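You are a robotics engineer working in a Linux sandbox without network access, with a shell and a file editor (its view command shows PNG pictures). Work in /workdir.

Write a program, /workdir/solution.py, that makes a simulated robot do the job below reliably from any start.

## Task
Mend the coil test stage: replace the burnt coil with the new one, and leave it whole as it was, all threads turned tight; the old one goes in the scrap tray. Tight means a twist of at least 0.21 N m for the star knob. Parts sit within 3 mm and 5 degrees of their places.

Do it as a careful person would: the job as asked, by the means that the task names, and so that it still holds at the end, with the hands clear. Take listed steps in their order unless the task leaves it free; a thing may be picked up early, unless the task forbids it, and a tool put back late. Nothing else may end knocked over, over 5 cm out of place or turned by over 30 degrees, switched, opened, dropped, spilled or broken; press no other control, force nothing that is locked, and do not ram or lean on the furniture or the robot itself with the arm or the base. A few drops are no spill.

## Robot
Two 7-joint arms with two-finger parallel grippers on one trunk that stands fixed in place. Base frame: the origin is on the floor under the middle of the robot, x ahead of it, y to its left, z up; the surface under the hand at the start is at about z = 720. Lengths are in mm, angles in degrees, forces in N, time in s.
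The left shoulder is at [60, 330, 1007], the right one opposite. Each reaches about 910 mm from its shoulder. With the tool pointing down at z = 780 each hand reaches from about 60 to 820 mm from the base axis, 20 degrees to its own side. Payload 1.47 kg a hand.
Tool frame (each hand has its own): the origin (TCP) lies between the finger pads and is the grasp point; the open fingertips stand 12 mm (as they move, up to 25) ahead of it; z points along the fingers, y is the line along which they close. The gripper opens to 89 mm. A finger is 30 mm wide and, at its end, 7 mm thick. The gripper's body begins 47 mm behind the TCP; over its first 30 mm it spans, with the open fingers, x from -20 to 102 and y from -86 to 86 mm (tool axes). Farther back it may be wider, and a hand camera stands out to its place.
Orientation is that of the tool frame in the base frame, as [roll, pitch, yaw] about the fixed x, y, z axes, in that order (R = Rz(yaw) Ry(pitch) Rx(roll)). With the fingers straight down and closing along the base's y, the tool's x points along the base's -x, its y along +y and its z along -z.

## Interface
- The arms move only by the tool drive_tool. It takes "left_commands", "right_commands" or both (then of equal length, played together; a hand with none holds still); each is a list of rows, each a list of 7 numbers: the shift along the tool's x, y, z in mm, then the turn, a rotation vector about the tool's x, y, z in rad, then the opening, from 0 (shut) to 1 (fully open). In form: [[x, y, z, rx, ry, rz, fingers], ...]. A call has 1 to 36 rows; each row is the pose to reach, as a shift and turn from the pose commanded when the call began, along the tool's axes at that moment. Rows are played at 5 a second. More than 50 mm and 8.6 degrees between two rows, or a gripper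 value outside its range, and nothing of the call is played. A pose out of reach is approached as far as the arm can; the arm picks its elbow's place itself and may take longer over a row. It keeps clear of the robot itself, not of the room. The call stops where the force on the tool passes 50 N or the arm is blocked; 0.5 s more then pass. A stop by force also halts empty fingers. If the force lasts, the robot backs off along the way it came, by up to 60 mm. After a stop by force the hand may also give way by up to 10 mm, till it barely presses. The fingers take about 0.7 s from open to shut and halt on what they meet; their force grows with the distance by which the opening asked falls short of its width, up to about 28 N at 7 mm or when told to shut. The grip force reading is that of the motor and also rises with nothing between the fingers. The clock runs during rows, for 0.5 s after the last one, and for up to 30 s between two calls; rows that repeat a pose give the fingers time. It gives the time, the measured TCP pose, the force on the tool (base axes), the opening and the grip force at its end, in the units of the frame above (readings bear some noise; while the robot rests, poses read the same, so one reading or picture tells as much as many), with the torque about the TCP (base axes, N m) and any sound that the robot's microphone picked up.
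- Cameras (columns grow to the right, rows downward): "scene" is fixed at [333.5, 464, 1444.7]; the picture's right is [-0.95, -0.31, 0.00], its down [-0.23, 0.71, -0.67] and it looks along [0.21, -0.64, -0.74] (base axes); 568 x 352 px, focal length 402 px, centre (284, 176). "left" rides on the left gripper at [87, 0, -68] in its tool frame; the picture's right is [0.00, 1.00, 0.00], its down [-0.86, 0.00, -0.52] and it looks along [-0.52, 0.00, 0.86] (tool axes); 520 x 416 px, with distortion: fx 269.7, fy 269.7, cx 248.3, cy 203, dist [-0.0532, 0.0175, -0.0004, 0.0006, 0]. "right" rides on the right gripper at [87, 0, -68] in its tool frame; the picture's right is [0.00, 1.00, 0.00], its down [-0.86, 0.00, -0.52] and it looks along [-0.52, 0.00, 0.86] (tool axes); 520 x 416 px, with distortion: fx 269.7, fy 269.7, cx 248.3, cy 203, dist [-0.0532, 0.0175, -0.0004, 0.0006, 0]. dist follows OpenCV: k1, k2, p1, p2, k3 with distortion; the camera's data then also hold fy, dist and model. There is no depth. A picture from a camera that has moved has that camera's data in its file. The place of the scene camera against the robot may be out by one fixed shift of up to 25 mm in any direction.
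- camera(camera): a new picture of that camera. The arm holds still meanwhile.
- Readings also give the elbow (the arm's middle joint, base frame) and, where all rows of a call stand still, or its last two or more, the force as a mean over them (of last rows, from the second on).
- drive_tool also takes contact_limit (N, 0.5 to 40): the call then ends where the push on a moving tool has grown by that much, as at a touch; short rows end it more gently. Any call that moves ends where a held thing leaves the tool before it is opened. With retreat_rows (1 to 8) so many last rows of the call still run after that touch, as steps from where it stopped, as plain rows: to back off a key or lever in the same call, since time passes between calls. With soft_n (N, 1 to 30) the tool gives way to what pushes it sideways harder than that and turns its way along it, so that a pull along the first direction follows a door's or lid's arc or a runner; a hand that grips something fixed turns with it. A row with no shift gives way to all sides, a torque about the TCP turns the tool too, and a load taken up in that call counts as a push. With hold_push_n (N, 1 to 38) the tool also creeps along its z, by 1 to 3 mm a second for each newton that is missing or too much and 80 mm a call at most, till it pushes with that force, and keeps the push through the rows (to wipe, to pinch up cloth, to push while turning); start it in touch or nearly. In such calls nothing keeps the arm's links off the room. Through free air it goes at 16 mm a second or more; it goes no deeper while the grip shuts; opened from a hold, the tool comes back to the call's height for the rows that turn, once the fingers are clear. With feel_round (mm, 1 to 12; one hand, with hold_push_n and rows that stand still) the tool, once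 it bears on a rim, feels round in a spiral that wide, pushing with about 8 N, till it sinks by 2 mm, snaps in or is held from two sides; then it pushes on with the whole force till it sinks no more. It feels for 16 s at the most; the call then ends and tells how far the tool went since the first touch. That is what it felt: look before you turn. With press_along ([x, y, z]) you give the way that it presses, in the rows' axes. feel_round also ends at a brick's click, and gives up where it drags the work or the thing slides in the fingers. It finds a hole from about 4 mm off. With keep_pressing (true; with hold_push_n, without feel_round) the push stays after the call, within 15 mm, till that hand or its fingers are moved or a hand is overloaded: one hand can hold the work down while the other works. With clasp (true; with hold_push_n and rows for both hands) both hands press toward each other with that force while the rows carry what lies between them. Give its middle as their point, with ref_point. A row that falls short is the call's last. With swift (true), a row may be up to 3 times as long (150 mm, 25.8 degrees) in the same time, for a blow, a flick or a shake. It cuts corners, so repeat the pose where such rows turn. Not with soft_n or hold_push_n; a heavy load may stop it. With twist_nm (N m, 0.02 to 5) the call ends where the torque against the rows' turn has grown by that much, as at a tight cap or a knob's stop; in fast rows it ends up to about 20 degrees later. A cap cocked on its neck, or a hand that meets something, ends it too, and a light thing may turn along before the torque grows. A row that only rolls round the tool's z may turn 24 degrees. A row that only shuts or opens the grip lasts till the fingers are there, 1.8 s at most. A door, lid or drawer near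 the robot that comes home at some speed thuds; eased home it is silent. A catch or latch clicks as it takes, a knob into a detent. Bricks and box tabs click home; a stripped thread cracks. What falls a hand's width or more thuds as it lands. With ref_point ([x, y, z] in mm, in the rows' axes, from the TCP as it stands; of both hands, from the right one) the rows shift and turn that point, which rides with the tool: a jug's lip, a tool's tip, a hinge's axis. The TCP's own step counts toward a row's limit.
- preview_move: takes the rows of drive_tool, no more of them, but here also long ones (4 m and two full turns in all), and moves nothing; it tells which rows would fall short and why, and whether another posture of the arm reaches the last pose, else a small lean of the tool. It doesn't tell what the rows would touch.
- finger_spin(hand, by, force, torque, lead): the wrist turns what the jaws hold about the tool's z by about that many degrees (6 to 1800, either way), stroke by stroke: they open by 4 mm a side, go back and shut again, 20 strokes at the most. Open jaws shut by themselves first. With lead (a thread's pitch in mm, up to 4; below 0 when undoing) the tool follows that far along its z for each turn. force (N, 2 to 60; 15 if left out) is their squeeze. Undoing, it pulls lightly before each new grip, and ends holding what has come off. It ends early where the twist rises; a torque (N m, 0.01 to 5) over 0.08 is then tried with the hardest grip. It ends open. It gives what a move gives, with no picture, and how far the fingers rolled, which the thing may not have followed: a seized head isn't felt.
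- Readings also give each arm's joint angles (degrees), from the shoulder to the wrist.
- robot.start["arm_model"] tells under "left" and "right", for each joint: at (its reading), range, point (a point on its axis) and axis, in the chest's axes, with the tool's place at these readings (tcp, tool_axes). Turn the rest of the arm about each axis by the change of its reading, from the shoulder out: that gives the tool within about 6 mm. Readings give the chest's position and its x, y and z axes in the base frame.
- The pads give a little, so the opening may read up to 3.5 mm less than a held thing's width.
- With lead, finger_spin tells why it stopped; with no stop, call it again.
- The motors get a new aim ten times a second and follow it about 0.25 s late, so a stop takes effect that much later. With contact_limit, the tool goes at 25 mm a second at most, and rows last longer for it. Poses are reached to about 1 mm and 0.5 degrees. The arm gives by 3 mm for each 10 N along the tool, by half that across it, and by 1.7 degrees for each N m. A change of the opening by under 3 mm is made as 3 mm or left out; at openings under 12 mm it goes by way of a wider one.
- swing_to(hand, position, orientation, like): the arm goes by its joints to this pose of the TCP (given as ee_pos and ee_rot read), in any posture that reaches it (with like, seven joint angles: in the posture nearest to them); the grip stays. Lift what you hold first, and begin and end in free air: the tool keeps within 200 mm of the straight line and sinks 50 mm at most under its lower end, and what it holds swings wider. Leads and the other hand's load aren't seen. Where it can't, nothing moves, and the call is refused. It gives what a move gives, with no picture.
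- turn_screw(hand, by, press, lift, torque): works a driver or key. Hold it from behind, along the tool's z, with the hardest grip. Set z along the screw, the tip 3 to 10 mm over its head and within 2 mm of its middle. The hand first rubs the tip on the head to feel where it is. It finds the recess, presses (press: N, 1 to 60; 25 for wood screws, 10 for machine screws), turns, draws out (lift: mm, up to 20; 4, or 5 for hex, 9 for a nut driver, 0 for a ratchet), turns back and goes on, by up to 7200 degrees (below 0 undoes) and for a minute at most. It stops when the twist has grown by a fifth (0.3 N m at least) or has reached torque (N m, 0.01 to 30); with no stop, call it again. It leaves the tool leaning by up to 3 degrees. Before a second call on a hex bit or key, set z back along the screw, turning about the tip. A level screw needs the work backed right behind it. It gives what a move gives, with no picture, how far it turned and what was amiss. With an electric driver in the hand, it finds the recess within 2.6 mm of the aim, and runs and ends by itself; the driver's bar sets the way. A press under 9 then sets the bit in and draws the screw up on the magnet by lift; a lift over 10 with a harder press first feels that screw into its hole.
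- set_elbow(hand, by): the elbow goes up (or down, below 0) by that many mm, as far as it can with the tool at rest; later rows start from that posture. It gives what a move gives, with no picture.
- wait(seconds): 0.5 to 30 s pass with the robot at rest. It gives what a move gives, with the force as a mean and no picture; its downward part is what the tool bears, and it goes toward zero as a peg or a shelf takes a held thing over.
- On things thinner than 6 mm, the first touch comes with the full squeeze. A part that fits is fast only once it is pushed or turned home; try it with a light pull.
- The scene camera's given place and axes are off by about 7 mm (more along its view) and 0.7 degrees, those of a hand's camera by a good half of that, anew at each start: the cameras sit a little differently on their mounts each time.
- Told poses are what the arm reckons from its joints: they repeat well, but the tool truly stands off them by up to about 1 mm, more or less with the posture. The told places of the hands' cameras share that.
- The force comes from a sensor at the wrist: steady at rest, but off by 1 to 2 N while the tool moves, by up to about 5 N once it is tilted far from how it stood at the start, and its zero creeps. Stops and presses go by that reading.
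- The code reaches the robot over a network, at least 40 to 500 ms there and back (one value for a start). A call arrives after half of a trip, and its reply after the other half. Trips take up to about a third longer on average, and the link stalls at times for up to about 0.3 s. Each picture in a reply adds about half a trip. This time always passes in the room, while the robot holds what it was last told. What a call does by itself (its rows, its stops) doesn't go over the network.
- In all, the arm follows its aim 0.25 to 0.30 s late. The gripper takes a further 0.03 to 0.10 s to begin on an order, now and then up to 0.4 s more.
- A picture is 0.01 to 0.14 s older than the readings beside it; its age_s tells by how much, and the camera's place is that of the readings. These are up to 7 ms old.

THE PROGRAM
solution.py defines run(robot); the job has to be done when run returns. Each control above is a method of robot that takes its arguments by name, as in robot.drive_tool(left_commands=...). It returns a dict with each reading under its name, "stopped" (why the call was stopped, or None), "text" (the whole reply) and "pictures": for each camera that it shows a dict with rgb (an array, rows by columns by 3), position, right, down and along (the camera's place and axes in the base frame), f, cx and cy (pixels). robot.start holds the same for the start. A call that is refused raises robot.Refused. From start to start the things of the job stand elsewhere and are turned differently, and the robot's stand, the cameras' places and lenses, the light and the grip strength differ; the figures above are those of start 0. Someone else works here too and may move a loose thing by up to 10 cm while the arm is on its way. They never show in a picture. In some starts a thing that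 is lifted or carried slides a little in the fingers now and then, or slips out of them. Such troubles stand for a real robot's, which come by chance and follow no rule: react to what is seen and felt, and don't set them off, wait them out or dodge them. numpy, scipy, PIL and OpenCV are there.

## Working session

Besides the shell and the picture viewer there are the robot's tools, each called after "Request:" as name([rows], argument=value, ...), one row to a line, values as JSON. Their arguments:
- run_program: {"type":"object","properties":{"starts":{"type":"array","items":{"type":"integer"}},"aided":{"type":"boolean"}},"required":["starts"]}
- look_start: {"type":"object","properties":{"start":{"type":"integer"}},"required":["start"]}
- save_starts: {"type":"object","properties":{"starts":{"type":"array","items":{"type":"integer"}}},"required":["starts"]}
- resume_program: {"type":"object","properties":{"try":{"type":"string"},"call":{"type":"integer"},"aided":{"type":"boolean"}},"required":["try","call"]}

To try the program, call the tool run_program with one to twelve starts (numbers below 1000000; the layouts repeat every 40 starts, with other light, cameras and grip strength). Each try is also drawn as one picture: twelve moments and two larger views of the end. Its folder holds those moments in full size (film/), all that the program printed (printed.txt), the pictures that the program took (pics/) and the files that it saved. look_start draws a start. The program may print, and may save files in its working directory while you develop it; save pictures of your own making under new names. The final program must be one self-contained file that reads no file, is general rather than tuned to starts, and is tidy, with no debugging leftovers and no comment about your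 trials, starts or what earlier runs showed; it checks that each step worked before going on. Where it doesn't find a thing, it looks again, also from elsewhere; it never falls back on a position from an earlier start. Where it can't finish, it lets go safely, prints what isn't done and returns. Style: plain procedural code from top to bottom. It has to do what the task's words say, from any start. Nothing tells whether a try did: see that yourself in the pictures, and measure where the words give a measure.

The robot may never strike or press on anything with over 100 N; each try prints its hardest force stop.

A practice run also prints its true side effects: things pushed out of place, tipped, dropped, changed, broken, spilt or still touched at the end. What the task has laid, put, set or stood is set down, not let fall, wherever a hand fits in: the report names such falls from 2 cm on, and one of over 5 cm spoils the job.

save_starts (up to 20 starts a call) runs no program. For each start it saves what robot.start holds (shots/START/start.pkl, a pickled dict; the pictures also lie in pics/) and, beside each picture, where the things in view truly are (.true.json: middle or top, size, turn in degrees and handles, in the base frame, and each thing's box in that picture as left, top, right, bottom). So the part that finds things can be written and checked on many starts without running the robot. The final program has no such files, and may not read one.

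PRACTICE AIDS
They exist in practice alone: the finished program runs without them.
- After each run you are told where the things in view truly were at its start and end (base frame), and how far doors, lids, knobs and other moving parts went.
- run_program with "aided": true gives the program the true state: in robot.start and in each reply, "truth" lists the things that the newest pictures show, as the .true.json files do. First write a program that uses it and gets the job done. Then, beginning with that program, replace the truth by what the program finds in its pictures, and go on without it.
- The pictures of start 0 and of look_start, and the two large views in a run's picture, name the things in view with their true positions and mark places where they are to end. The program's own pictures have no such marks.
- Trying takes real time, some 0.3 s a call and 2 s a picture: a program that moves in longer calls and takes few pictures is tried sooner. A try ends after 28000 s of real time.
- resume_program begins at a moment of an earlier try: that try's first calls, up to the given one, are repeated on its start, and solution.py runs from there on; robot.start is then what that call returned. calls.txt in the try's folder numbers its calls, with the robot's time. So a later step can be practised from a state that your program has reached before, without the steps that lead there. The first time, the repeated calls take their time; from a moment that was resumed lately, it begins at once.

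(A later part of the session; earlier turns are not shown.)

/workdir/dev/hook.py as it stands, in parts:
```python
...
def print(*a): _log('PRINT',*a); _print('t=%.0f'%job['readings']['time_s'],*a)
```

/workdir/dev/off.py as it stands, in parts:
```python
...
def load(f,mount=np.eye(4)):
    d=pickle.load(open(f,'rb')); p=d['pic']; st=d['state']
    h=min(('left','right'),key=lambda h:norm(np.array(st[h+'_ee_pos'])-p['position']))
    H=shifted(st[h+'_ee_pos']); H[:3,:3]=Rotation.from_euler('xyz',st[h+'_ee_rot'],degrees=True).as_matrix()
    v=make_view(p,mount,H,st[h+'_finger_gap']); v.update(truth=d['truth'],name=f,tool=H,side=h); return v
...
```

```bash
cd /workdir; awk '$1>325' runs/012_start81/log.txt | grep -v "turn\|grip_again" | sed 's/ J \[[^]]*\]//' | cut -c1-175 | head -150
```

```text
 325.7 unscrew/comes_off/move r [667.8, -0.5, 831.5] y-36.1 l-0.1 g30.8 F [0.3, 0.2, -0.4] Tz 0.0 stopped in row 3 (right hand): the force on the tool changed by as much as 
 336.9 unscrew/comes_off/move r [668.0, -1.3, 841.1] y-36.1 l-0.1 g30.8 F [-0.8, -0.3, -0.8] Tz 0.0 
 338.0 set_down/cross_to/move r [667.9, -1.7, 856.3] y-36.1 l-0.3 g30.8 F [-0.8, -0.4, -0.3] Tz 0.0 
 342.6 set_down/cross_to/move r [446.0, -63.8, 856.3] y-179.4 l0.1 g30.8 F [-0.8, 0.0, -0.5] Tz 0.0 
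 346.7 set_down/cross_to/move r [446.0, -62.6, 774.9] y-179.6 l-0.1 g30.8 F [-0.8, 0.1, -0.5] Tz 0.01 
 347.8   SEE refit far knob True 0.84 ([446.3, -63.3, 755.1], -95.5, 'tilt', 1.4) ('TRUE', [446.0, -62.0, 755.0], 120.0, 0)
 347.8 LOOK v016 right stage ([615.0, -1.6], 0.3)
 349.7 touch_down/cross_to/move r [445.5, -61.6, 756.9] y-179.9 l0.9 g30.8 F [-0.5, 0.0, -0.2] Tz 0.0 
 351.8 touch_down/settle/move r [445.8, -61.6, 756.9] y-179.9 l1.4 g30.8 F [-0.5, -0.1, -0.3] Tz -0.01 
 353.7 touch_down/settle/move r [446.0, -62.6, 756.7] y-179.4 l1.4 g30.8 F [-0.6, 0.3, -0.5] Tz 0.01 
 355.7 touch_down/settle/move r [445.4, -61.7, 756.5] y-179.9 l0.9 g30.8 F [-0.7, -0.2, -0.5] Tz -0.01 
 357.7 touch_down/settle/move r [445.6, -61.8, 757.6] y-179.9 l1.4 g30.8 F [-0.6, 0.0, -0.5] Tz -0.01 
 359.7 touch_down/settle/move r [446.0, -62.7, 757.5] y-179.4 l1.4 g30.8 F [-0.6, -0.1, -0.6] Tz -0.01 
 361.9 set_down/touch_down/move r [446.1, -62.5, 749.0] y-179.4 l1.4 g30.8 F [-0.7, 0.0, -0.1] Tz -0.01 stopped in row 7 (right hand): the force on the tool changed by as much
 363.1 set_down/let_go/open_fingers r [446.1, -62.6, 749.0] y-179.4 l1.4 g44.4 F [-0.7, 0.1, -0.2] Tz -0.01 
 364.7 set_down/let_go/move r [445.5, -62.5, 794.0] y-179.4 l1.2 g44.4 F [-0.8, -0.1, -0.9] Tz -0.01 
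 365.8 LOOK v017 right stage ([615.0, -1.6], 0.3)
 365.8   SEE refit far knob True 0.99 ([445.6, -62.8, 729.0], -94.9, 'tilt', 0.0) ('TRUE', [445.0, -62.0, 729.0], 120.0, 0)
 367.4 travel/cross_to/move r [445.5, -63.2, 866.5] y-179.4 l1.1 g44.4 F [-0.9, -0.1, -0.5] Tz -0.01 
 369.1 travel/cross_to/move r [616.3, -1.4, 867.0] y-179.7 l0.2 g44.4 F [-0.2, 0.0, -0.5] Tz -0.01 
 369.9 travel/cross_to/move r [614.2, -1.0, 866.6] y-179.8 l0.1 g44.4 F [-0.6, -0.1, -0.4] Tz -0.01 
 371.2 pick/hover_over/open_fingers r [614.2, -1.0, 866.6] y-179.8 l0.1 g80.4 F [-0.6, -0.2, -0.4] Tz -0.01 
 372.4 LOOK v018 right stage ([615.4, -0.8], 0.34)
 372.4   SEE refit clamp True 0.98 ([615.3, -1.0, 799.0], 0.2, 'tilt', 0.0) ('TRUE', [615.0, 0.0, 799.0], -90.0, 0)
 374.1 pick/come_down/open_fingers r [614.2, -1.0, 866.6] y-179.8 l0.1 g33.6 F [-0.5, -0.2, -0.5] Tz -0.01 
 375.6 come_down/cross_to/move r [615.4, -1.1, 847.2] y-179.8 l-0.2 g33.6 F [-0.7, 0.2, -0.1] Tz 0.01 
 377.4 come_down/cross_to/move r [615.2, -1.5, 821.2] y-179.7 l-0.0 g33.6 F [-0.6, 0.2, -0.2] Tz -0.01 
 380.2 park/pick/close_on r [615.2, -1.5, 821.6] y-179.8 l0.0 g14.0 F [-0.7, 0.3, -0.2] Tz 0.0 
 382.1 pick/lift/move r [614.6, -0.7, 842.4] y-179.7 l-0.0 g14.0 F [-0.5, 0.1, -0.7] Tz -0.01 
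 383.2 set_down/cross_to/move r [615.0, -1.2, 861.8] y-179.8 l-0.1 g14.0 F [-0.6, 0.1, -0.6] Tz 0.0 
 385.0 set_down/cross_to/move r [444.7, 106.6, 863.0] y-179.4 l-0.0 g14.0 F [-0.2, -0.1, -0.5] Tz 0.0 
 389.1 set_down/cross_to/move r [443.9, 109.0, 779.7] y-179.8 l0.2 g14.0 F [-0.6, 0.1, -0.6] Tz 0.0 
 390.2   SEE refit clamp True 0.80 ([443.9, 108.6, 756.1], 0.5, 'tilt', 0.6) ('TRUE', [444.0, 110.0, 757.0], -90.0, 1)
 390.2 LOOK v019 right stage ([615.4, -0.8], 0.34)
 392.1 touch_down/cross_to/move r [444.9, 108.3, 764.2] y-179.8 l-0.3 g14.0 F [-0.6, 0.2, -0.8] Tz 0.01 
 394.1 touch_down/settle/move r [444.6, 108.8, 765.6] y-179.3 l-0.5 g14.0 F [-0.9, 0.0, -0.5] Tz 0.01 
 396.1 touch_down/settle/move r [444.4, 108.9, 765.4] y-179.8 l-0.3 g14.0 F [-0.8, 0.1, -0.8] Tz 0.0 
 399.5 set_down/touch_down/move r [444.3, 108.7, 756.7] y-179.8 l-0.3 g14.0 F [-0.8, 0.2, 0.1] Tz 0.01 stopped in row 8 (right hand): the force on the tool changed by as much 
 400.8 set_down/let_go/open_fingers r [444.2, 108.7, 756.7] y-179.8 l-0.3 g34.0 F [-0.7, 0.1, -0.3] Tz 0.01 
 402.2 set_down/let_go/move r [444.6, 108.6, 801.2] y-179.8 l-0.5 g34.0 F [-0.6, 0.1, -0.7] Tz 0.0 
 403.4 LOOK v020 right stage ([615.4, -0.8], 0.34)
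 403.4   SEE refit clamp True 0.91 ([444.6, 108.3, 733.0], 0.4, 'tilt', 0.0) ('TRUE', [444.0, 110.0, 733.0], -90.0, 0)
 404.8 rest/cross_to/move r [443.9, 108.4, 865.5] y-179.8 l-0.5 g34.0 F [-0.6, 0.4, -1.1] Tz 0.0 
 408.2 rest/cross_to/move r [419.9, -399.3, 1001.2] y-179.8 l-0.1 g34.0 F [-0.6, 0.5, -0.3] Tz 0.0 
 409.1 rest/cross_to/move r [420.6, -400.4, 1000.2] y-180.4 l0.3 g34.0 F [-0.7, 0.1, -0.4] Tz -0.01 
 412.4 travel/cross_to/move l [615.7, -1.1, 865.2] y180.6 l0.1 g88.8 F [-0.1, 0.3, -0.2] Tz -0.01 
 414.4 travel/cross_to/move l [615.6, -0.6, 834.9] y180.1 l0.1 g88.8 F [0.2, -0.5, -0.1] Tz 0.0 
 415.7 pick/hover_over/open_fingers l [615.7, -0.5, 834.9] y180.1 l0.1 g80.0 F [0.1, -0.5, 0.0] Tz -0.01 
 416.8 LOOK v021 left stage ([615.6, 0.3], 0.08)
 416.8   SEE refit burnt coil True 0.72 ([615.7, 0.2, 761.0], 0.1, 'tilt', 0.0) ('TRUE', [615.0, 0.0, 761.0], -90.0, 0)
 418.4 pick/come_down/open_fingers l [615.7, -0.4, 834.9] y180.1 l0.1 g64.0 F [0.1, -0.5, -0.3] Tz -0.01 
 420.0 come_down/cross_to/move l [615.3, 0.2, 814.6] y180.1 l-0.1 g64.0 F [0.2, -0.1, 0.3] Tz -0.01 
 421.9 come_down/cross_to/move l [616.0, 0.1, 789.4] y180.1 l-0.3 g64.0 F [0.1, 0.0, 0.2] Tz 0.0 
 424.5 scrap/pick/close_on l [616.0, 0.1, 789.7] y180.1 l-0.3 g44.0 F [0.2, 0.2, 0.3] Tz -0.01 
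 426.7 pick/lift/move l [616.3, 0.2, 819.3] y180.1 l-0.0 g44.0 F [0.1, -0.4, -1.4] Tz -0.01 
 427.8 travel/cross_to/move l [615.5, 0.3, 878.8] y180.1 l-0.1 g44.0 F [-0.3, 0.1, -1.6] Tz 0.0 
 430.0 travel/cross_to/move l [632.9, 248.0, 880.4] y180.1 l-0.2 g44.0 F [0.1, 0.1, -1.9] Tz 0.0 
 430.8 travel/cross_to/move l [632.7, 246.1, 879.4] y180.1 l-0.2 g44.0 F [-0.3, -0.3, -1.6] Tz -0.01 
 432.0   SEE refit burnt coil True 0.85 ([632.6, 246.2, 851.2], 0.1, 'tilt', 0.5) ('TRUE', [631.0, 246.0, 850.0], -90.0, 0)
 432.0 LOOK v022 left stage ([615.6, 0.3], 0.08)
 432.0   SEE refit tray True 0.90 ([626.7, 245.7, 720.0], 14.8, 'tilt', 0.0) ('TRUE', [625.0, 247.0, 735.0], -75.0, 0)
 436.1 set_down/cross_to/move l [627.1, 246.5, 801.8] y180.1 l-0.2 g44.0 F [-0.2, -0.1, -1.6] Tz -0.01 
 437.2   SEE refit burnt coil True 0.70 ([627.3, 246.0, 774.2], -0.0, 'tilt', 0.6) ('TRUE', [626.0, 246.0, 774.0], -90.0, 0)
 437.2 LOOK v023 left stage ([615.6, 0.3], 0.08)
 438.9 touch_down/cross_to/move l [626.6, 245.7, 784.7] y180.2 l0.5 g44.0 F [0.2, -0.4, -1.6] Tz -0.01 
 440.9 touch_down/settle/move l [626.6, 245.6, 784.6] y179.6 l0.3 g44.0 F [-0.1, -0.2, -1.2] Tz -0.01 
 444.3 set_down/touch_down/move l [627.0, 245.9, 777.7] y179.7 l0.1 g44.0 F [-0.4, -0.3, 0.1] Tz -0.01 stopped in row 8 (left hand): the force on the tool changed by as much a
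 445.5 set_down/let_go/open_fingers l [627.0, 245.9, 777.7] y179.7 l0.1 g63.6 F [-0.2, -0.2, 0.0] Tz -0.01 
 447.0 set_down/let_go/move l [625.7, 245.8, 822.0] y179.7 l0.1 g63.6 F [-0.1, 0.2, -0.4] Tz -0.01 
 448.1 LOOK v024 left stage ([615.6, 0.3], 0.08)
 448.1   SEE refit burnt coil True 0.73 ([626.1, 246.4, 749.0], -0.4, 'tilt', 0.0) ('TRUE', [626.0, 246.0, 749.0], -90.0, 0)
 449.7 travel/cross_to/move l [626.0, 245.9, 866.6] y179.7 l-0.0 g63.6 F [0.4, 0.4, -0.2] Tz -0.02 
 452.8 travel/cross_to/move l [442.2, -184.0, 867.8] y170.4 l0.1 g63.6 F [0.1, 0.0, 0.1] Tz -0.01 
 455.4 travel/cross_to/move l [439.7, -184.4, 817.8] y169.8 l0.0 g63.6 F [0.0, 0.4, 0.5] Tz -0.01 
 456.7 pick/hover_over/open_fingers l [439.7, -184.5, 818.0] y169.8 l0.0 g79.6 F [0.1, 0.1, 0.4] Tz 0.0 
 457.8 LOOK v025 left stage ([615.6, 0.3], 0.08)
 457.8   SEE refit new coil True 0.91 ([435.6, -183.7, 745.0], -10.7, 'tilt', 0.0) ('TRUE', [435.0, -184.0, 745.0], -101.0, 0)
 459.4 pick/come_down/open_fingers l [439.7, -184.5, 818.0] y169.8 l0.0 g63.6 F [0.1, 0.0, 0.3] Tz -0.01 
 461.0 come_down/cross_to/move l [434.9, -183.8, 798.6] y169.3 l-0.2 g63.6 F [0.1, -0.1, 0.3] Tz -0.01 
 462.9 come_down/cross_to/move l [436.2, -183.4, 773.3] y169.3 l0.3 g63.6 F [0.3, -0.6, 0.9] Tz -0.01 
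 465.5 mount/pick/close_on l [436.1, -183.5, 773.4] y169.3 l0.2 g44.0 F [0.3, -0.3, 0.4] Tz -0.01 
 467.7 pick/lift/move l [435.7, -184.4, 803.5] y169.3 l0.1 g44.0 F [0.3, 0.0, -1.5] Tz 0.0 
 468.8 travel/cross_to/move l [435.4, -182.8, 877.3] y169.3 l0.5 g44.0 F [0.1, 0.5, -1.8] Tz 0.0 
 470.9 travel/cross_to/move l [616.2, 0.4, 881.5] y180.4 l-0.1 g44.0 F [0.2, -0.5, -0.9] Tz 0.0 
 474.0 travel/cross_to/move l [616.1, 0.1, 825.9] y179.9 l-0.1 g44.0 F [0.1, 0.2, -1.4] Tz -0.01 
 475.1   SEE refit new coil True 0.76 ([616.4, -0.1, 798.4], 0.0, 'tilt', 0.8) ('TRUE', [616.0, 0.0, 798.0], -90.0, 0)
 475.1 LOOK v026 left stage ([615.4, 0.5], 0.05)
 476.5 touch_down/cross_to/move l [614.6, 0.2, 817.1] y179.9 l-0.6 g44.0 F [-0.1, -0.1, -1.6] Tz -0.01 
 478.5 touch_down/settle/move l [614.3, 0.4, 816.3] y179.9 l-1.0 g44.0 F [0.4, -0.1, -1.6] Tz -0.01 
 484.6 put_on_stage/touch_down/move l [615.6, 0.1, 789.8] y179.9 l-1.0 g44.0 F [0.0, 0.4, 0.4] Tz 0.0 stopped in row 22 (left hand): the force on the tool changed by as much a
 485.9 put_on_stage/let_go/open_fingers l [615.6, 0.1, 789.8] y179.9 l-1.0 g63.6 F [-0.2, 0.3, 0.6] Tz -0.01 
 487.4 put_on_stage/let_go/move l [614.6, 0.5, 835.1] y179.9 l-1.1 g63.6 F [0.1, -0.4, 0.1] Tz -0.01 
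 488.5 LOOK v027 left stage ([615.3, 0.6], 0.08)
 488.5   SEE refit new coil True 0.96 ([615.2, 0.5, 761.0], -0.5, 'tilt', 0.0) ('TRUE', [616.0, 0.0, 761.0], -90.0, 0)
 489.9 travel/cross_to/move l [614.8, 1.3, 865.5] y179.9 l-1.0 g63.6 F [0.0, 0.2, -0.5] Tz 0.0 
 491.9 travel/cross_to/move l [444.6, 107.9, 866.3] y180.4 l-0.1 g63.6 F [0.2, 0.1, 0.2] Tz -0.01 
 495.4 travel/cross_to/move l [444.6, 108.4, 801.5] y180.4 l-0.0 g63.6 F [0.3, -0.3, 0.3] Tz -0.01 
 496.7 pick/hover_over/open_fingers l [444.6, 108.4, 801.4] y180.4 l-0.0 g79.6 F [0.3, -0.2, 0.2] Tz 0.0 
 497.8 LOOK v028 left stage ([615.3, 0.6], 0.08)
 497.8   SEE refit clamp True 0.99 ([444.4, 109.7, 733.0], 0.3, 'tilt', 0.0) ('TRUE', [444.0, 110.0, 733.0], -90.0, 0)
 499.5 pick/come_down/open_fingers l [444.6, 108.4, 801.4] y180.4 l-0.0 g34.0 F [0.1, -0.2, 0.2] Tz -0.01 
 501.2 come_down/cross_to/move l [444.2, 109.6, 780.8] y180.4 l-0.0 g34.0 F [0.1, 0.2, 0.1] Tz 0.0 
 502.8 come_down/cross_to/move l [444.1, 108.8, 756.3] y180.4 l-0.0 g34.0 F [0.3, -0.2, 0.3] Tz -0.01 
 504.8 come_down/settle/move l [444.8, 110.5, 755.3] y180.4 l-0.0 g34.0 F [0.2, 0.1, 0.3] Tz -0.01 
 507.4 mount/pick/close_on l [444.7, 110.2, 755.4] y179.9 l-0.0 g14.0 F [0.3, 0.2, 0.4] Tz 0.0 
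 509.3 pick/lift/move l [445.1, 110.3, 777.1] y180.0 l0.0 g14.0 F [0.2, 0.5, -0.5] Tz -0.01 
 510.6 travel/cross_to/move l [445.0, 110.3, 860.8] y180.0 l0.2 g14.0 F [0.2, 0.2, -0.6] Tz -0.01 
 512.4 travel/cross_to/move l [616.5, 1.5, 861.0] y180.0 l-0.0 g14.0 F [0.4, -0.3, -0.1] Tz 0.0 
 513.7 travel/cross_to/move l [615.5, 1.3, 850.4] y179.5 l-0.1 g14.0 F [0.1, -0.5, 0.4] Tz 0.01 
 514.8   SEE refit clamp True 0.84 ([614.9, 1.5, 827.2], -0.3, 'tilt', 0.4) ('TRUE', [615.0, 1.0, 827.0], -90.0, 0)
 514.8 LOOK v029 left stage ([615.5, 0.7], 0.07)
 516.1 touch_down/cross_to/move l [615.8, 0.7, 841.4] y180.1 l-0.0 g14.0 F [-0.3, -0.3, 0.2] Tz -0.01 
 518.1 touch_down/settle/move l [616.3, -0.1, 840.5] y180.0 l0.5 g14.0 F [0.0, 0.3, 0.1] Tz 0.0 
 520.1 touch_down/settle/move l [615.6, 0.6, 840.7] y179.5 l0.5 g14.0 F [0.2, 0.6, 0.2] Tz -0.01 
 522.1 touch_down/settle/move l [616.4, 0.1, 840.7] y180.0 l0.0 g14.0 F [-0.2, 0.1, -0.2] Tz -0.02 
 524.1 touch_down/settle/move l [616.4, 0.7, 841.3] y180.0 l0.5 g14.0 F [0.1, -0.4, 0.3] Tz -0.01 
 526.4 touch_down/settle/move l [615.6, -0.5, 840.7] y179.7 l0.1 g14.0 F [0.2, 0.9, 0.1] Tz 0.0 
 530.5 put_on_stage/touch_down/move l [616.8, -0.4, 822.0] y179.8 l0.1 g14.0 F [0.1, 0.4, 0.8] Tz 0.0 stopped in row 17 (left hand): the force on the tool changed by as much a
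 531.9 put_on_stage/let_go/open_fingers l [615.3, 0.3, 822.0] y179.8 l0.1 g34.0 F [0.4, 0.0, 0.0] Tz -0.01 
 533.4 put_on_stage/let_go/move l [615.8, -0.1, 866.6] y179.8 l0.1 g34.0 F [0.2, 0.3, 0.2] Tz -0.01 
 534.5 LOOK v030 left stage ([615.4, 0.5], 0.05)
 534.5   SEE refit clamp True 0.95 ([615.6, 0.1, 799.0], -0.3, 'tilt', 0.0) ('TRUE', [615.0, 0.0, 799.0], -90.0, 0)
 538.1 rest/cross_to/move l [420.0, 399.7, 1002.1] y179.8 l-0.0 g34.0 F [0.3, 0.3, 0.1] Tz 0.0 
 538.9 rest/cross_to/move l [420.1, 399.7, 999.9] y179.8 l-0.0 g34.0 F [0.2, 0.4, 0.0] Tz -0.01 
 541.6 travel/cross_to/move r [445.0, -62.3, 866.0] y-148.7 l0.1 g34.0 F [-0.8, -0.1, -0.4] Tz 0.0 
 545.2 travel/cross_to/move r [446.0, -63.1, 795.2] y-148.8 l-0.1 g34.0 F [-0.6, 0.3, 0.0] Tz 0.0 
 546.7 pick/hover_over/open_fingers r [445.9, -63.2, 795.3] y-148.8 l-0.1 g79.6 F [-0.9, 0.2, -0.3] Tz 0.01 
 547.8 LOOK v031 right stage ([615.4, 0.5], 0.05)
 547.8   SEE refit far knob True 0.98 ([445.3, -62.6, 729.0], -25.1, 'tilt', 0.0) ('TRUE', [445.0, -62.0, 729.0], 120.0, 0)
 549.6 pick/come_down/open_fingers r [445.9, -63.2, 795.3] y-148.8 l-0.1 g43.6 F [-1.0, 0.2, -0.3] Tz 0.01 
 551.2 come_down/cross_to/move r [445.9, -62.5, 775.6] y-151.1 l-0.0 g43.6 F [-1.1, 0.6, -0.3] Tz -0.01 
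 553.1 come_down/cross_to/move r [445.4, -62.4, 749.6] y-151.1 l0.1 g43.6 F [-1.1, 0.4, -0.3] Tz 0.0 
 555.5 mount/pick/close_on r [445.3, -62.7, 749.6] y-151.1 l0.0 g30.8 F [-1.1, 0.1, -0.3] Tz -0.01 
 556.9 pick/lift/move r [444.9, -62.7, 763.1] y-151.1 l0.1 g30.8 F [-1.1, 0.3, -0.7] Tz -0.02 
 558.2 travel/cross_to/move r [444.5, -63.6, 854.9] y-151.1 l0.1 g30.8 F [-1.3, 0.1, -1.0] Tz 0.01 
 561.8 travel/cross_to/move r [669.4, 0.7, 856.8] y-43.9 l-0.0 g30.4 F [-0.9, 0.1, -0.3] Tz -0.01 
 563.1 travel/cross_to/move r [668.3, -0.7, 845.6] y-43.5 l0.1 g30.4 F [-1.1, 0.3, -0.8] Tz -0.01 
 564.2   SEE refit far knob True 0.90 ([667.9, -0.5, 825.0], 89.6, 'tilt', 1.2) ('TRUE', [668.0, 0.0, 825.0], -126.0, 0)
 564.2 LOOK v032 right stage ([615.1, -1.1], 0.31)
 565.6 touch_down/cross_to/move r [668.5, -0.3, 836.0] y-43.4 l1.2 g30.0 F [-1.0, 0.4, -0.5] Tz 0.01 
 567.6 touch_down/settle/move r [668.2, 0.0, 835.6] y-43.4 l1.6 g30.0 F [-0.9, 0.2, -0.4] Tz 0.0 
 569.6 touch_down/settle/move r [667.5, -1.4, 835.6] y-43.4 l1.6 g30.0 F [-1.1, 0.2, -0.5] Tz 0.01 
 571.6 touch_down/settle/move r [668.3, 0.3, 835.7] y-43.4 l1.1 g30.0 F [-0.8, 0.2, -0.6] Tz 0.0 
 573.6 touch_down/settle/move r [667.6, -1.5, 835.3] y-43.4 l1.1 g30.0 F [-1.0, 0.1, -0.5] Tz 0.01 
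 575.6 touch_down/settle/move r [667.6, 0.7, 835.4] y-43.4 l1.3 g30.0 F [-1.2, 0.4, -0.3] Tz 0.0 
 577.2 start_thread/touch_down/move r [667.7, -0.3, 830.4] y-43.4 l1.1 g29.6 F [-0.7, 0.2, -0.4] Tz 0.02 stopped in row 5 (right hand): the force on the tool changed by as muc
 578.0 screw_on/start_thread/move r [667.7, -0.3, 830.4] y-43.5 l1.1 g29.6 F [-0.3, 0.4, -0.4] Tz -0.01 
 585.7 start_thread/comes_off/move r [668.4, -1.2, 829.7] y-259.7 l0.8 g29.6 F [-0.3, 1.0, -0.1] Tz -0.03 stopped in row 5 (right hand): the force on the tool changed by as mu
 707.2 screw_on/let_go/open_fingers r [668.6, -1.9, 823.9] y-79.3 l0.4 g43.6 F [-1.2, 0.1, -0.1] Tz 0.01 
 708.7 screw_on/let_go/move r [667.8, -0.7, 869.0] y-79.8 l-0.0 g43.6 F [-1.0, 0.3, -0.3] Tz 0.01 
```

```bash
cd /workdir; awk '$1>655 && $1<715' runs/012_start81/log.txt | sed 's/ J \[[^]]*\]//' | cut -c1-175; tail -30 runs/012_start81/calls.txt | cut -c1-250
```

```text
 657.5 screw_on/grip_again/turn r [667.8, -1.0, 826.3] y-403.1 l0.1 g43.6 F [-0.8, 0.1, -0.2] Tz 0.02 
 658.3 screw_on/grip_again/move r [668.4, -0.6, 825.0] y-43.7 l0.2 g43.6 F [-0.9, 0.3, -0.4] Tz 0.0 
 659.6 screw_on/grip_again/close_on r [668.4, -1.0, 825.0] y-43.7 l0.2 g29.6 F [-1.3, 0.3, -0.3] Tz 0.01 
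 666.5 mount/screw_on/turn r [668.4, 0.0, 824.4] y100.0 l-0.1 g29.6 F [-2.0, 2.9, 0.1] Tz 0.04 
 667.7 screw_on/grip_again/open_fingers r [668.6, -1.1, 823.9] y-259.5 l-0.1 g43.6 F [-1.1, 0.4, -0.4] Tz 0.0 
 670.5 screw_on/grip_again/turn r [668.3, -0.7, 823.9] y-403.7 l-0.1 g43.6 F [-1.2, 0.6, -0.3] Tz 0.0 
 671.4 screw_on/grip_again/move r [668.3, -0.7, 823.8] y-43.7 l-0.1 g43.6 F [-1.1, 0.3, -0.4] Tz 0.0 
 672.6 screw_on/grip_again/close_on r [668.0, -0.6, 824.6] y-43.7 l-0.1 g29.6 F [-1.9, -0.6, 0.1] Tz -0.01 
 676.7 mount/screw_on/turn r [668.0, -0.6, 824.4] y-121.3 l-0.1 g29.6 F [-1.4, 0.4, -0.3] Tz -0.06 stopped in row 12 (right hand): the torque grew by the amount asked; the co
 677.9 screw_on/grip_again/open_fingers r [668.0, -0.6, 824.5] y-121.3 l-0.1 g43.6 F [-1.2, 0.1, -0.2] Tz 0.01 
 679.4 screw_on/grip_again/turn r [668.0, -0.7, 823.9] y-43.1 l-0.1 g43.6 F [-1.2, 0.2, -0.2] Tz 0.0 
 680.2 screw_on/grip_again/move r [668.4, -1.2, 824.4] y-43.4 l-0.1 g43.6 F [-1.1, 0.4, -0.1] Tz 0.01 
 681.5 screw_on/grip_again/close_on r [668.5, -0.9, 824.4] y-43.5 l-0.1 g30.4 F [0.1, 1.1, -0.1] Tz -0.03 
 682.4 screw_on/tighten/turn r [668.5, -0.9, 824.4] y-46.2 l-0.1 g30.4 F [-1.8, 0.0, 0.4] Tz 0.16 
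 684.4 screw_on/tighten/turn r [668.5, -1.0, 824.4] y-49.3 l-0.1 g30.4 F [-0.3, 0.5, -0.2] Tz 0.16 
 686.4 screw_on/tighten/turn r [668.9, -1.5, 824.4] y-52.5 l-0.1 g30.0 F [-0.6, -1.0, 0.1] Tz 0.08 
 688.4 screw_on/tighten/turn r [669.0, -1.8, 824.4] y-55.1 l0.1 g30.0 F [-1.8, -3.0, 0.6] Tz 0.23 
 690.4 screw_on/tighten/turn r [668.9, -1.8, 824.4] y-58.0 l0.1 g30.0 F [-1.1, -2.4, 0.5] Tz 0.24 
 692.4 screw_on/tighten/turn r [668.9, -1.8, 824.3] y-61.1 l0.3 g29.6 F [-1.1, -3.3, 0.1] Tz 0.29 
 694.4 screw_on/tighten/turn r [668.9, -1.9, 824.3] y-63.9 l0.4 g29.6 F [-0.8, -3.3, 0.4] Tz 0.33 
 696.4 screw_on/tighten/turn r [668.8, -1.9, 824.3] y-66.9 l0.3 g29.6 F [-0.6, -3.0, 0.4] Tz 0.38 
 698.4 screw_on/tighten/turn r [668.8, -1.9, 824.2] y-69.8 l0.3 g29.6 F [-0.2, -2.9, 0.3] Tz 0.4 
 700.4 screw_on/tighten/turn r [668.7, -2.0, 824.2] y-72.6 l0.2 g29.2 F [0.3, -2.7, -0.1] Tz 0.48 
 702.4 screw_on/tighten/turn r [668.7, -2.0, 824.1] y-75.7 l0.1 g29.6 F [0.2, -3.8, -0.1] Tz 0.43 
 704.4 screw_on/tighten/turn r [668.6, -1.9, 824.0] y-78.8 l0.3 g29.6 F [0.2, -2.6, 0.0] Tz 0.57 
 707.2 screw_on/let_go/open_fingers r [668.6, -1.9, 823.9] y-79.3 l0.4 g43.6 F [-1.2, 0.1, -0.1] Tz 0.01 
 708.7 screw_on/let_go/move r [667.8, -0.7, 869.0] y-79.8 l-0.0 g43.6 F [-1.0, 0.3, -0.3] Tz 0.01 
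 709.8 LOOK v033 right stage ([615.2, -1.3], 0.31)
 709.8   SEE refit far knob True 0.82 ([667.9, -0.8, 803.0], 64.9, 'tilt', 0.0) ('TRUE', [668.0, 0.0, 803.0], -6.0, 0)
 709.8 PRINT The far knob is tight at 0.41 N m.
 713.4 travel/cross_to/move r [444.9, -1.2, 866.3] y-142.8 l-0.1 g43.6 F [-1.2, 0.0, -0.1] Tz 0.0 
552 862.8 s wait
553 863.7 s drive_tool
554 864.8 s wait
555 865.6 s drive_tool
556 866.8 s wait
557 868.4 s drive_tool
558 869.5 s wait
559 871.2 s drive_tool
560 872.3 s wait
561 873.2 s drive_tool
562 874.3 s wait
563 875.2 s drive_tool
564 876.3 s wait
565 877.2 s drive_tool
566 878.3 s wait
567 879.2 s drive_tool
568 880.3 s wait
569 881.2 s drive_tool
570 882.3 s wait
571 883.2 s drive_tool
572 884.3 s wait
573 885.2 s drive_tool
574 886.3 s wait
575 888.4 s drive_tool
576 889.8 s drive_tool
577 891.0 s wait
578 891.1 s camera
579 894.5 s drive_tool
580 895.4 s drive_tool
581 896.3 s drive_tool
```

```bash
cd /workdir; export OMP_NUM_THREADS=1 OPENBLAS_NUM_THREADS=1; cat dev/off.py dev/grid.py; python3 - <<'E'
import json,glob
for s in range(40):
    seen={}
    for f in glob.glob(f'shots/{s}/pics/*.true.json'):
        d=json.load(open(f))
        d=d if isinstance(d,list) else d.get('things',d)
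        for t in d: seen.setdefault(t['name'],t)
    c=seen.get('new coil'); k=seen.get('coil clamp'); tr=seen.get('scrap tray')
    print(s,k and k['centre'][:2],c and (c['centre'][:2],c['yaw']),tr and (tr['centre'][:2],tr['yaw']), [ (n,seen[n]['centre'][:2]) for n in seen if 'holder' in n])
print(c)
E
```

```text
import sys,os,pickle,time,glob
exec(''.join(open(f).read() for f in sorted(glob.glob('/workdir/src/[1-9]_*.py'))))
describe_things()
def load(f,mount=np.eye(4)):
    d=pickle.load(open(f,'rb')); p=d['pic']; st=d['state']
    h=min(('left','right'),key=lambda h:norm(np.array(st[h+'_ee_pos'])-p['position']))
    H=shifted(st[h+'_ee_pos']); H[:3,:3]=Rotation.from_euler('xyz',st[h+'_ee_rot'],degrees=True).as_matrix()
    v=make_view(p,mount,H,st[h+'_finger_gap']); v.update(truth=d['truth'],name=f,tool=H,side=h); return v
def tru(v,name):
    out=[]
    for t in v['truth'] or []:
        if t['name']==name: out.append(shifted(t['centre'],t['yaw']+(0 if name=='star knob' else 90)))
    return out
def on_stage(names=('burnt coil','clamp','near knob','far knob')):
    return [s for n in names for s in placed(things[n]['solids'],shifted(things[n]['seat']))]
def draw(v,lines,sc=1.8):
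    im=cv2.resize(v['rgb'].astype(np.uint8)[:,:,::-1],None,fx=sc,fy=sc,interpolation=cv2.INTER_CUBIC)
    for c in lines:
        if not len(c['pixels']): continue
        a=agreement(v,c,np.array([-0.6,0,0.6])[None,:,None]*c['normals'][:,None]).max(1)
        for u,k in zip(c['pixels'],a): cv2.circle(im,tuple(int(round(x*16)) for x in (u+.5)*sc-.5),20,(0,255,0) if k>.5 else (255,0,255),-1,cv2.LINE_AA,4)
    cv2.putText(im,v.get('name','')[-36:],(5,14),0,0.45,(0,255,255),1)
    return im
def mont(ims,nc,out):
    ims=list(ims)
    while len(ims)%nc: ims.append(ims[0]*0)
    cv2.imwrite(out,np.vstack([np.hstack(ims[i:i+nc]) for i in range(0,len(ims),nc)]))
def err(T,G,per=180): return (T[:3,3]-G[:3,3]).round(1),round(float(nearest_turn(heading(T)-heading(G),0,per)),1)
import sys,pickle,cv2,numpy as np
out=sys.argv[1]; sc=float(sys.argv[2]); nc=int(sys.argv[3])
ims=[]
for f in sys.argv[4:]:
    if f.endswith('.pkl'):
        d=pickle.load(open(f,'rb')); im=np.ascontiguousarray(d['pic']['rgb'][:,:,::-1])
    else: im=cv2.imread(f)
    im=cv2.resize(im,None,fx=sc,fy=sc,interpolation=cv2.INTER_CUBIC if sc>1 else cv2.INTER_AREA)
    cv2.putText(im,'/'.join(f.split('/')[-3:])[-36:],(5,14),0,0.45,(0,255,255),1)
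    ims.append(im)
H=max(i.shape[0] for i in ims);W=max(i.shape[1] for i in ims)
ims=[cv2.copyMakeBorder(i,0,H-i.shape[0],0,W-i.shape[1],0) for i in ims]
while len(ims)%nc: ims.append(ims[0]*0)
cv2.imwrite(out,np.vstack([np.hstack(ims[i:i+nc]) for i in range(0,len(ims),nc)]))
0 [615.0, -100.0] ([478.0, -278.0], -180.0) ([473.0, 105.0], -60.0) [('left parts holder', [580.0, -545.0])]
1 [615.0, 0.0] ([435.0, -184.0], -101.0) ([625.0, 247.0], -75.0) [('left parts holder', [580.0, -445.0])]
2 [665.0, 100.0] ([533.0, 6.0], -169.0) None [('left parts holder', [630.0, -345.0])]
3 [615.0, -50.0] ([461.0, -244.0], -40.0) ([510.0, 203.0], -80.0) []
4 [615.0, 100.0] ([482.0, -138.0], 38.0) ([548.0, 348.0], -105.0) []
5 [665.0, 100.0] ([532.0, -29.0], -103.0) ([512.0, 242.0], -115.0) [('left parts holder', [630.0, -345.0])]
6 [615.0, 0.0] ([364.0, -174.0], -16.0) ([588.0, 260.0], -78.0) [('left parts holder', [580.0, -445.0])]
7 [665.0, -50.0] ([566.0, -257.0], 111.0) None []
8 [615.0, -100.0] ([453.0, -305.0], 3.0) ([559.0, 171.0], -102.0) [('left parts holder', [580.0, -545.0])]
9 [615.0, -50.0] ([389.0, -223.0], -25.0) ([607.0, 230.0], -80.0) []
10 [665.0, -100.0] ([519.0, -161.0], 84.0) ([602.0, 160.0], -119.0) []
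11 [665.0, -50.0] ([448.0, -55.0], -171.0) ([655.0, 232.0], -119.0) []
12 [615.0, 50.0] ([568.0, -164.0], 28.0) ([616.0, 307.0], -103.0) [('left parts holder', [580.0, -395.0])]
13 [665.0, -50.0] ([671.0, -272.0], 18.0) ([565.0, 185.0], -85.0) []
14 [665.0, 50.0] ([613.0, -243.0], 111.0) ([502.0, 233.0], -80.0) [('left parts holder', [630.0, -395.0])]
15 [665.0, -50.0] ([456.0, 16.0], 34.0) ([553.0, 165.0], -81.0) []
16 [615.0, -50.0] ([558.0, -259.0], 157.0) None []
17 [665.0, -50.0] ([594.0, -226.0], 70.0) ([598.0, 182.0], -94.0) []
18 [665.0, -50.0] ([529.0, -182.0], -92.0) ([666.0, 207.0], -81.0) []
19 [615.0, 100.0] ([468.0, 30.0], -76.0) ([580.0, 356.0], -115.0) [('left parts holder', [580.0, -345.0])]
20 [615.0, 0.0] ([608.0, -228.0], 75.0) ([549.0, 239.0], -61.0) [('left parts holder', [580.0, -445.0])]
21 [615.0, 0.0] ([721.0, -185.0], 26.0) ([514.0, 261.0], -119.0) [('left parts holder', [580.0, -445.0])]
22 [615.0, 0.0] ([571.0, -243.0], -176.0) ([603.0, 255.0], -68.0) [('left parts holder', [580.0, -445.0])]
23 [615.0, -100.0] ([656.0, -351.0], -58.0) ([475.0, 96.0], -58.0) []
24 [615.0, 0.0] ([655.0, -216.0], 179.0) ([604.0, 225.0], -97.0) [('left parts holder', [580.0, -445.0])]
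25 [665.0, -50.0] ([454.0, -100.0], 60.0) ([594.0, 170.0], -68.0) [('left parts holder', [630.0, -495.0])]
26 [615.0, 0.0] ([510.0, -261.0], 101.0) ([486.0, 226.0], -64.0) [('left parts holder', [580.0, -445.0])]
27 [665.0, -100.0] ([462.0, -299.0], -156.0) ([511.0, 75.0], -56.0) []
28 [615.0, 50.0] ([455.0, 7.0], 32.0) ([489.0, 274.0], -125.0) [('left parts holder', [580.0, -395.0])]
29 [665.0, -50.0] ([436.0, -185.0], -74.0) ([586.0, 191.0], -90.0) []
30 [615.0, -50.0] ([658.0, -224.0], 135.0) None [('left parts holder', [580.0, -495.0])]
31 [665.0, 100.0] ([795.0, -238.0], -60.0) None [('left parts holder', [630.0, -345.0])]
32 [615.0, 50.0] ([484.0, -83.0], 151.0) ([505.0, 293.0], -72.0) [('left parts holder', [580.0, -395.0])]
33 [665.0, 0.0] ([678.0, -228.0], 14.0) ([583.0, 268.0], -85.0) []
34 [665.0, 50.0] ([659.0, -155.0], 159.0) ([569.0, 289.0], -117.0) [('left parts holder', [630.0, -395.0])]
35 [665.0, 50.0] ([605.0, -279.0], 142.0) ([697.0, 275.0], -96.0) [('left parts holder', [630.0, -395.0])]
36 [615.0, 0.0] ([533.0, -210.0], -27.0) ([488.0, 214.0], -69.0) [('left parts holder', [580.0, -445.0])]
37 [615.0, 50.0] ([474.0, -55.0], 94.0) ([457.0, 210.0], -101.0) []
38 [665.0, -50.0] ([601.0, -242.0], 1.0) ([556.0, 198.0], -62.0) []
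39 [615.0, 50.0] ([510.0, -102.0], -23.0) ([524.0, 294.0], -92.0) [('left parts holder', [580.0, -395.0])]
{'name': 'new coil', 'centre': [510.0, -102.0, 745.0], 'size': [44.0, 50.0, 50.0], 'yaw': -23.0, 'tilt': 0, 'foot_top_z': [720.0, 770.0], 'box': [293, 138, 318, 163]}
```

```bash
cd /workdir; python3 dev/grid.py pics/g.png 1.2 2 runs/012_start81/v025.pkl runs/012_start81/v027.pkl runs/012_start80/v011.pkl runs/012_start82/v011.pkl
```

```text
(no output)
```

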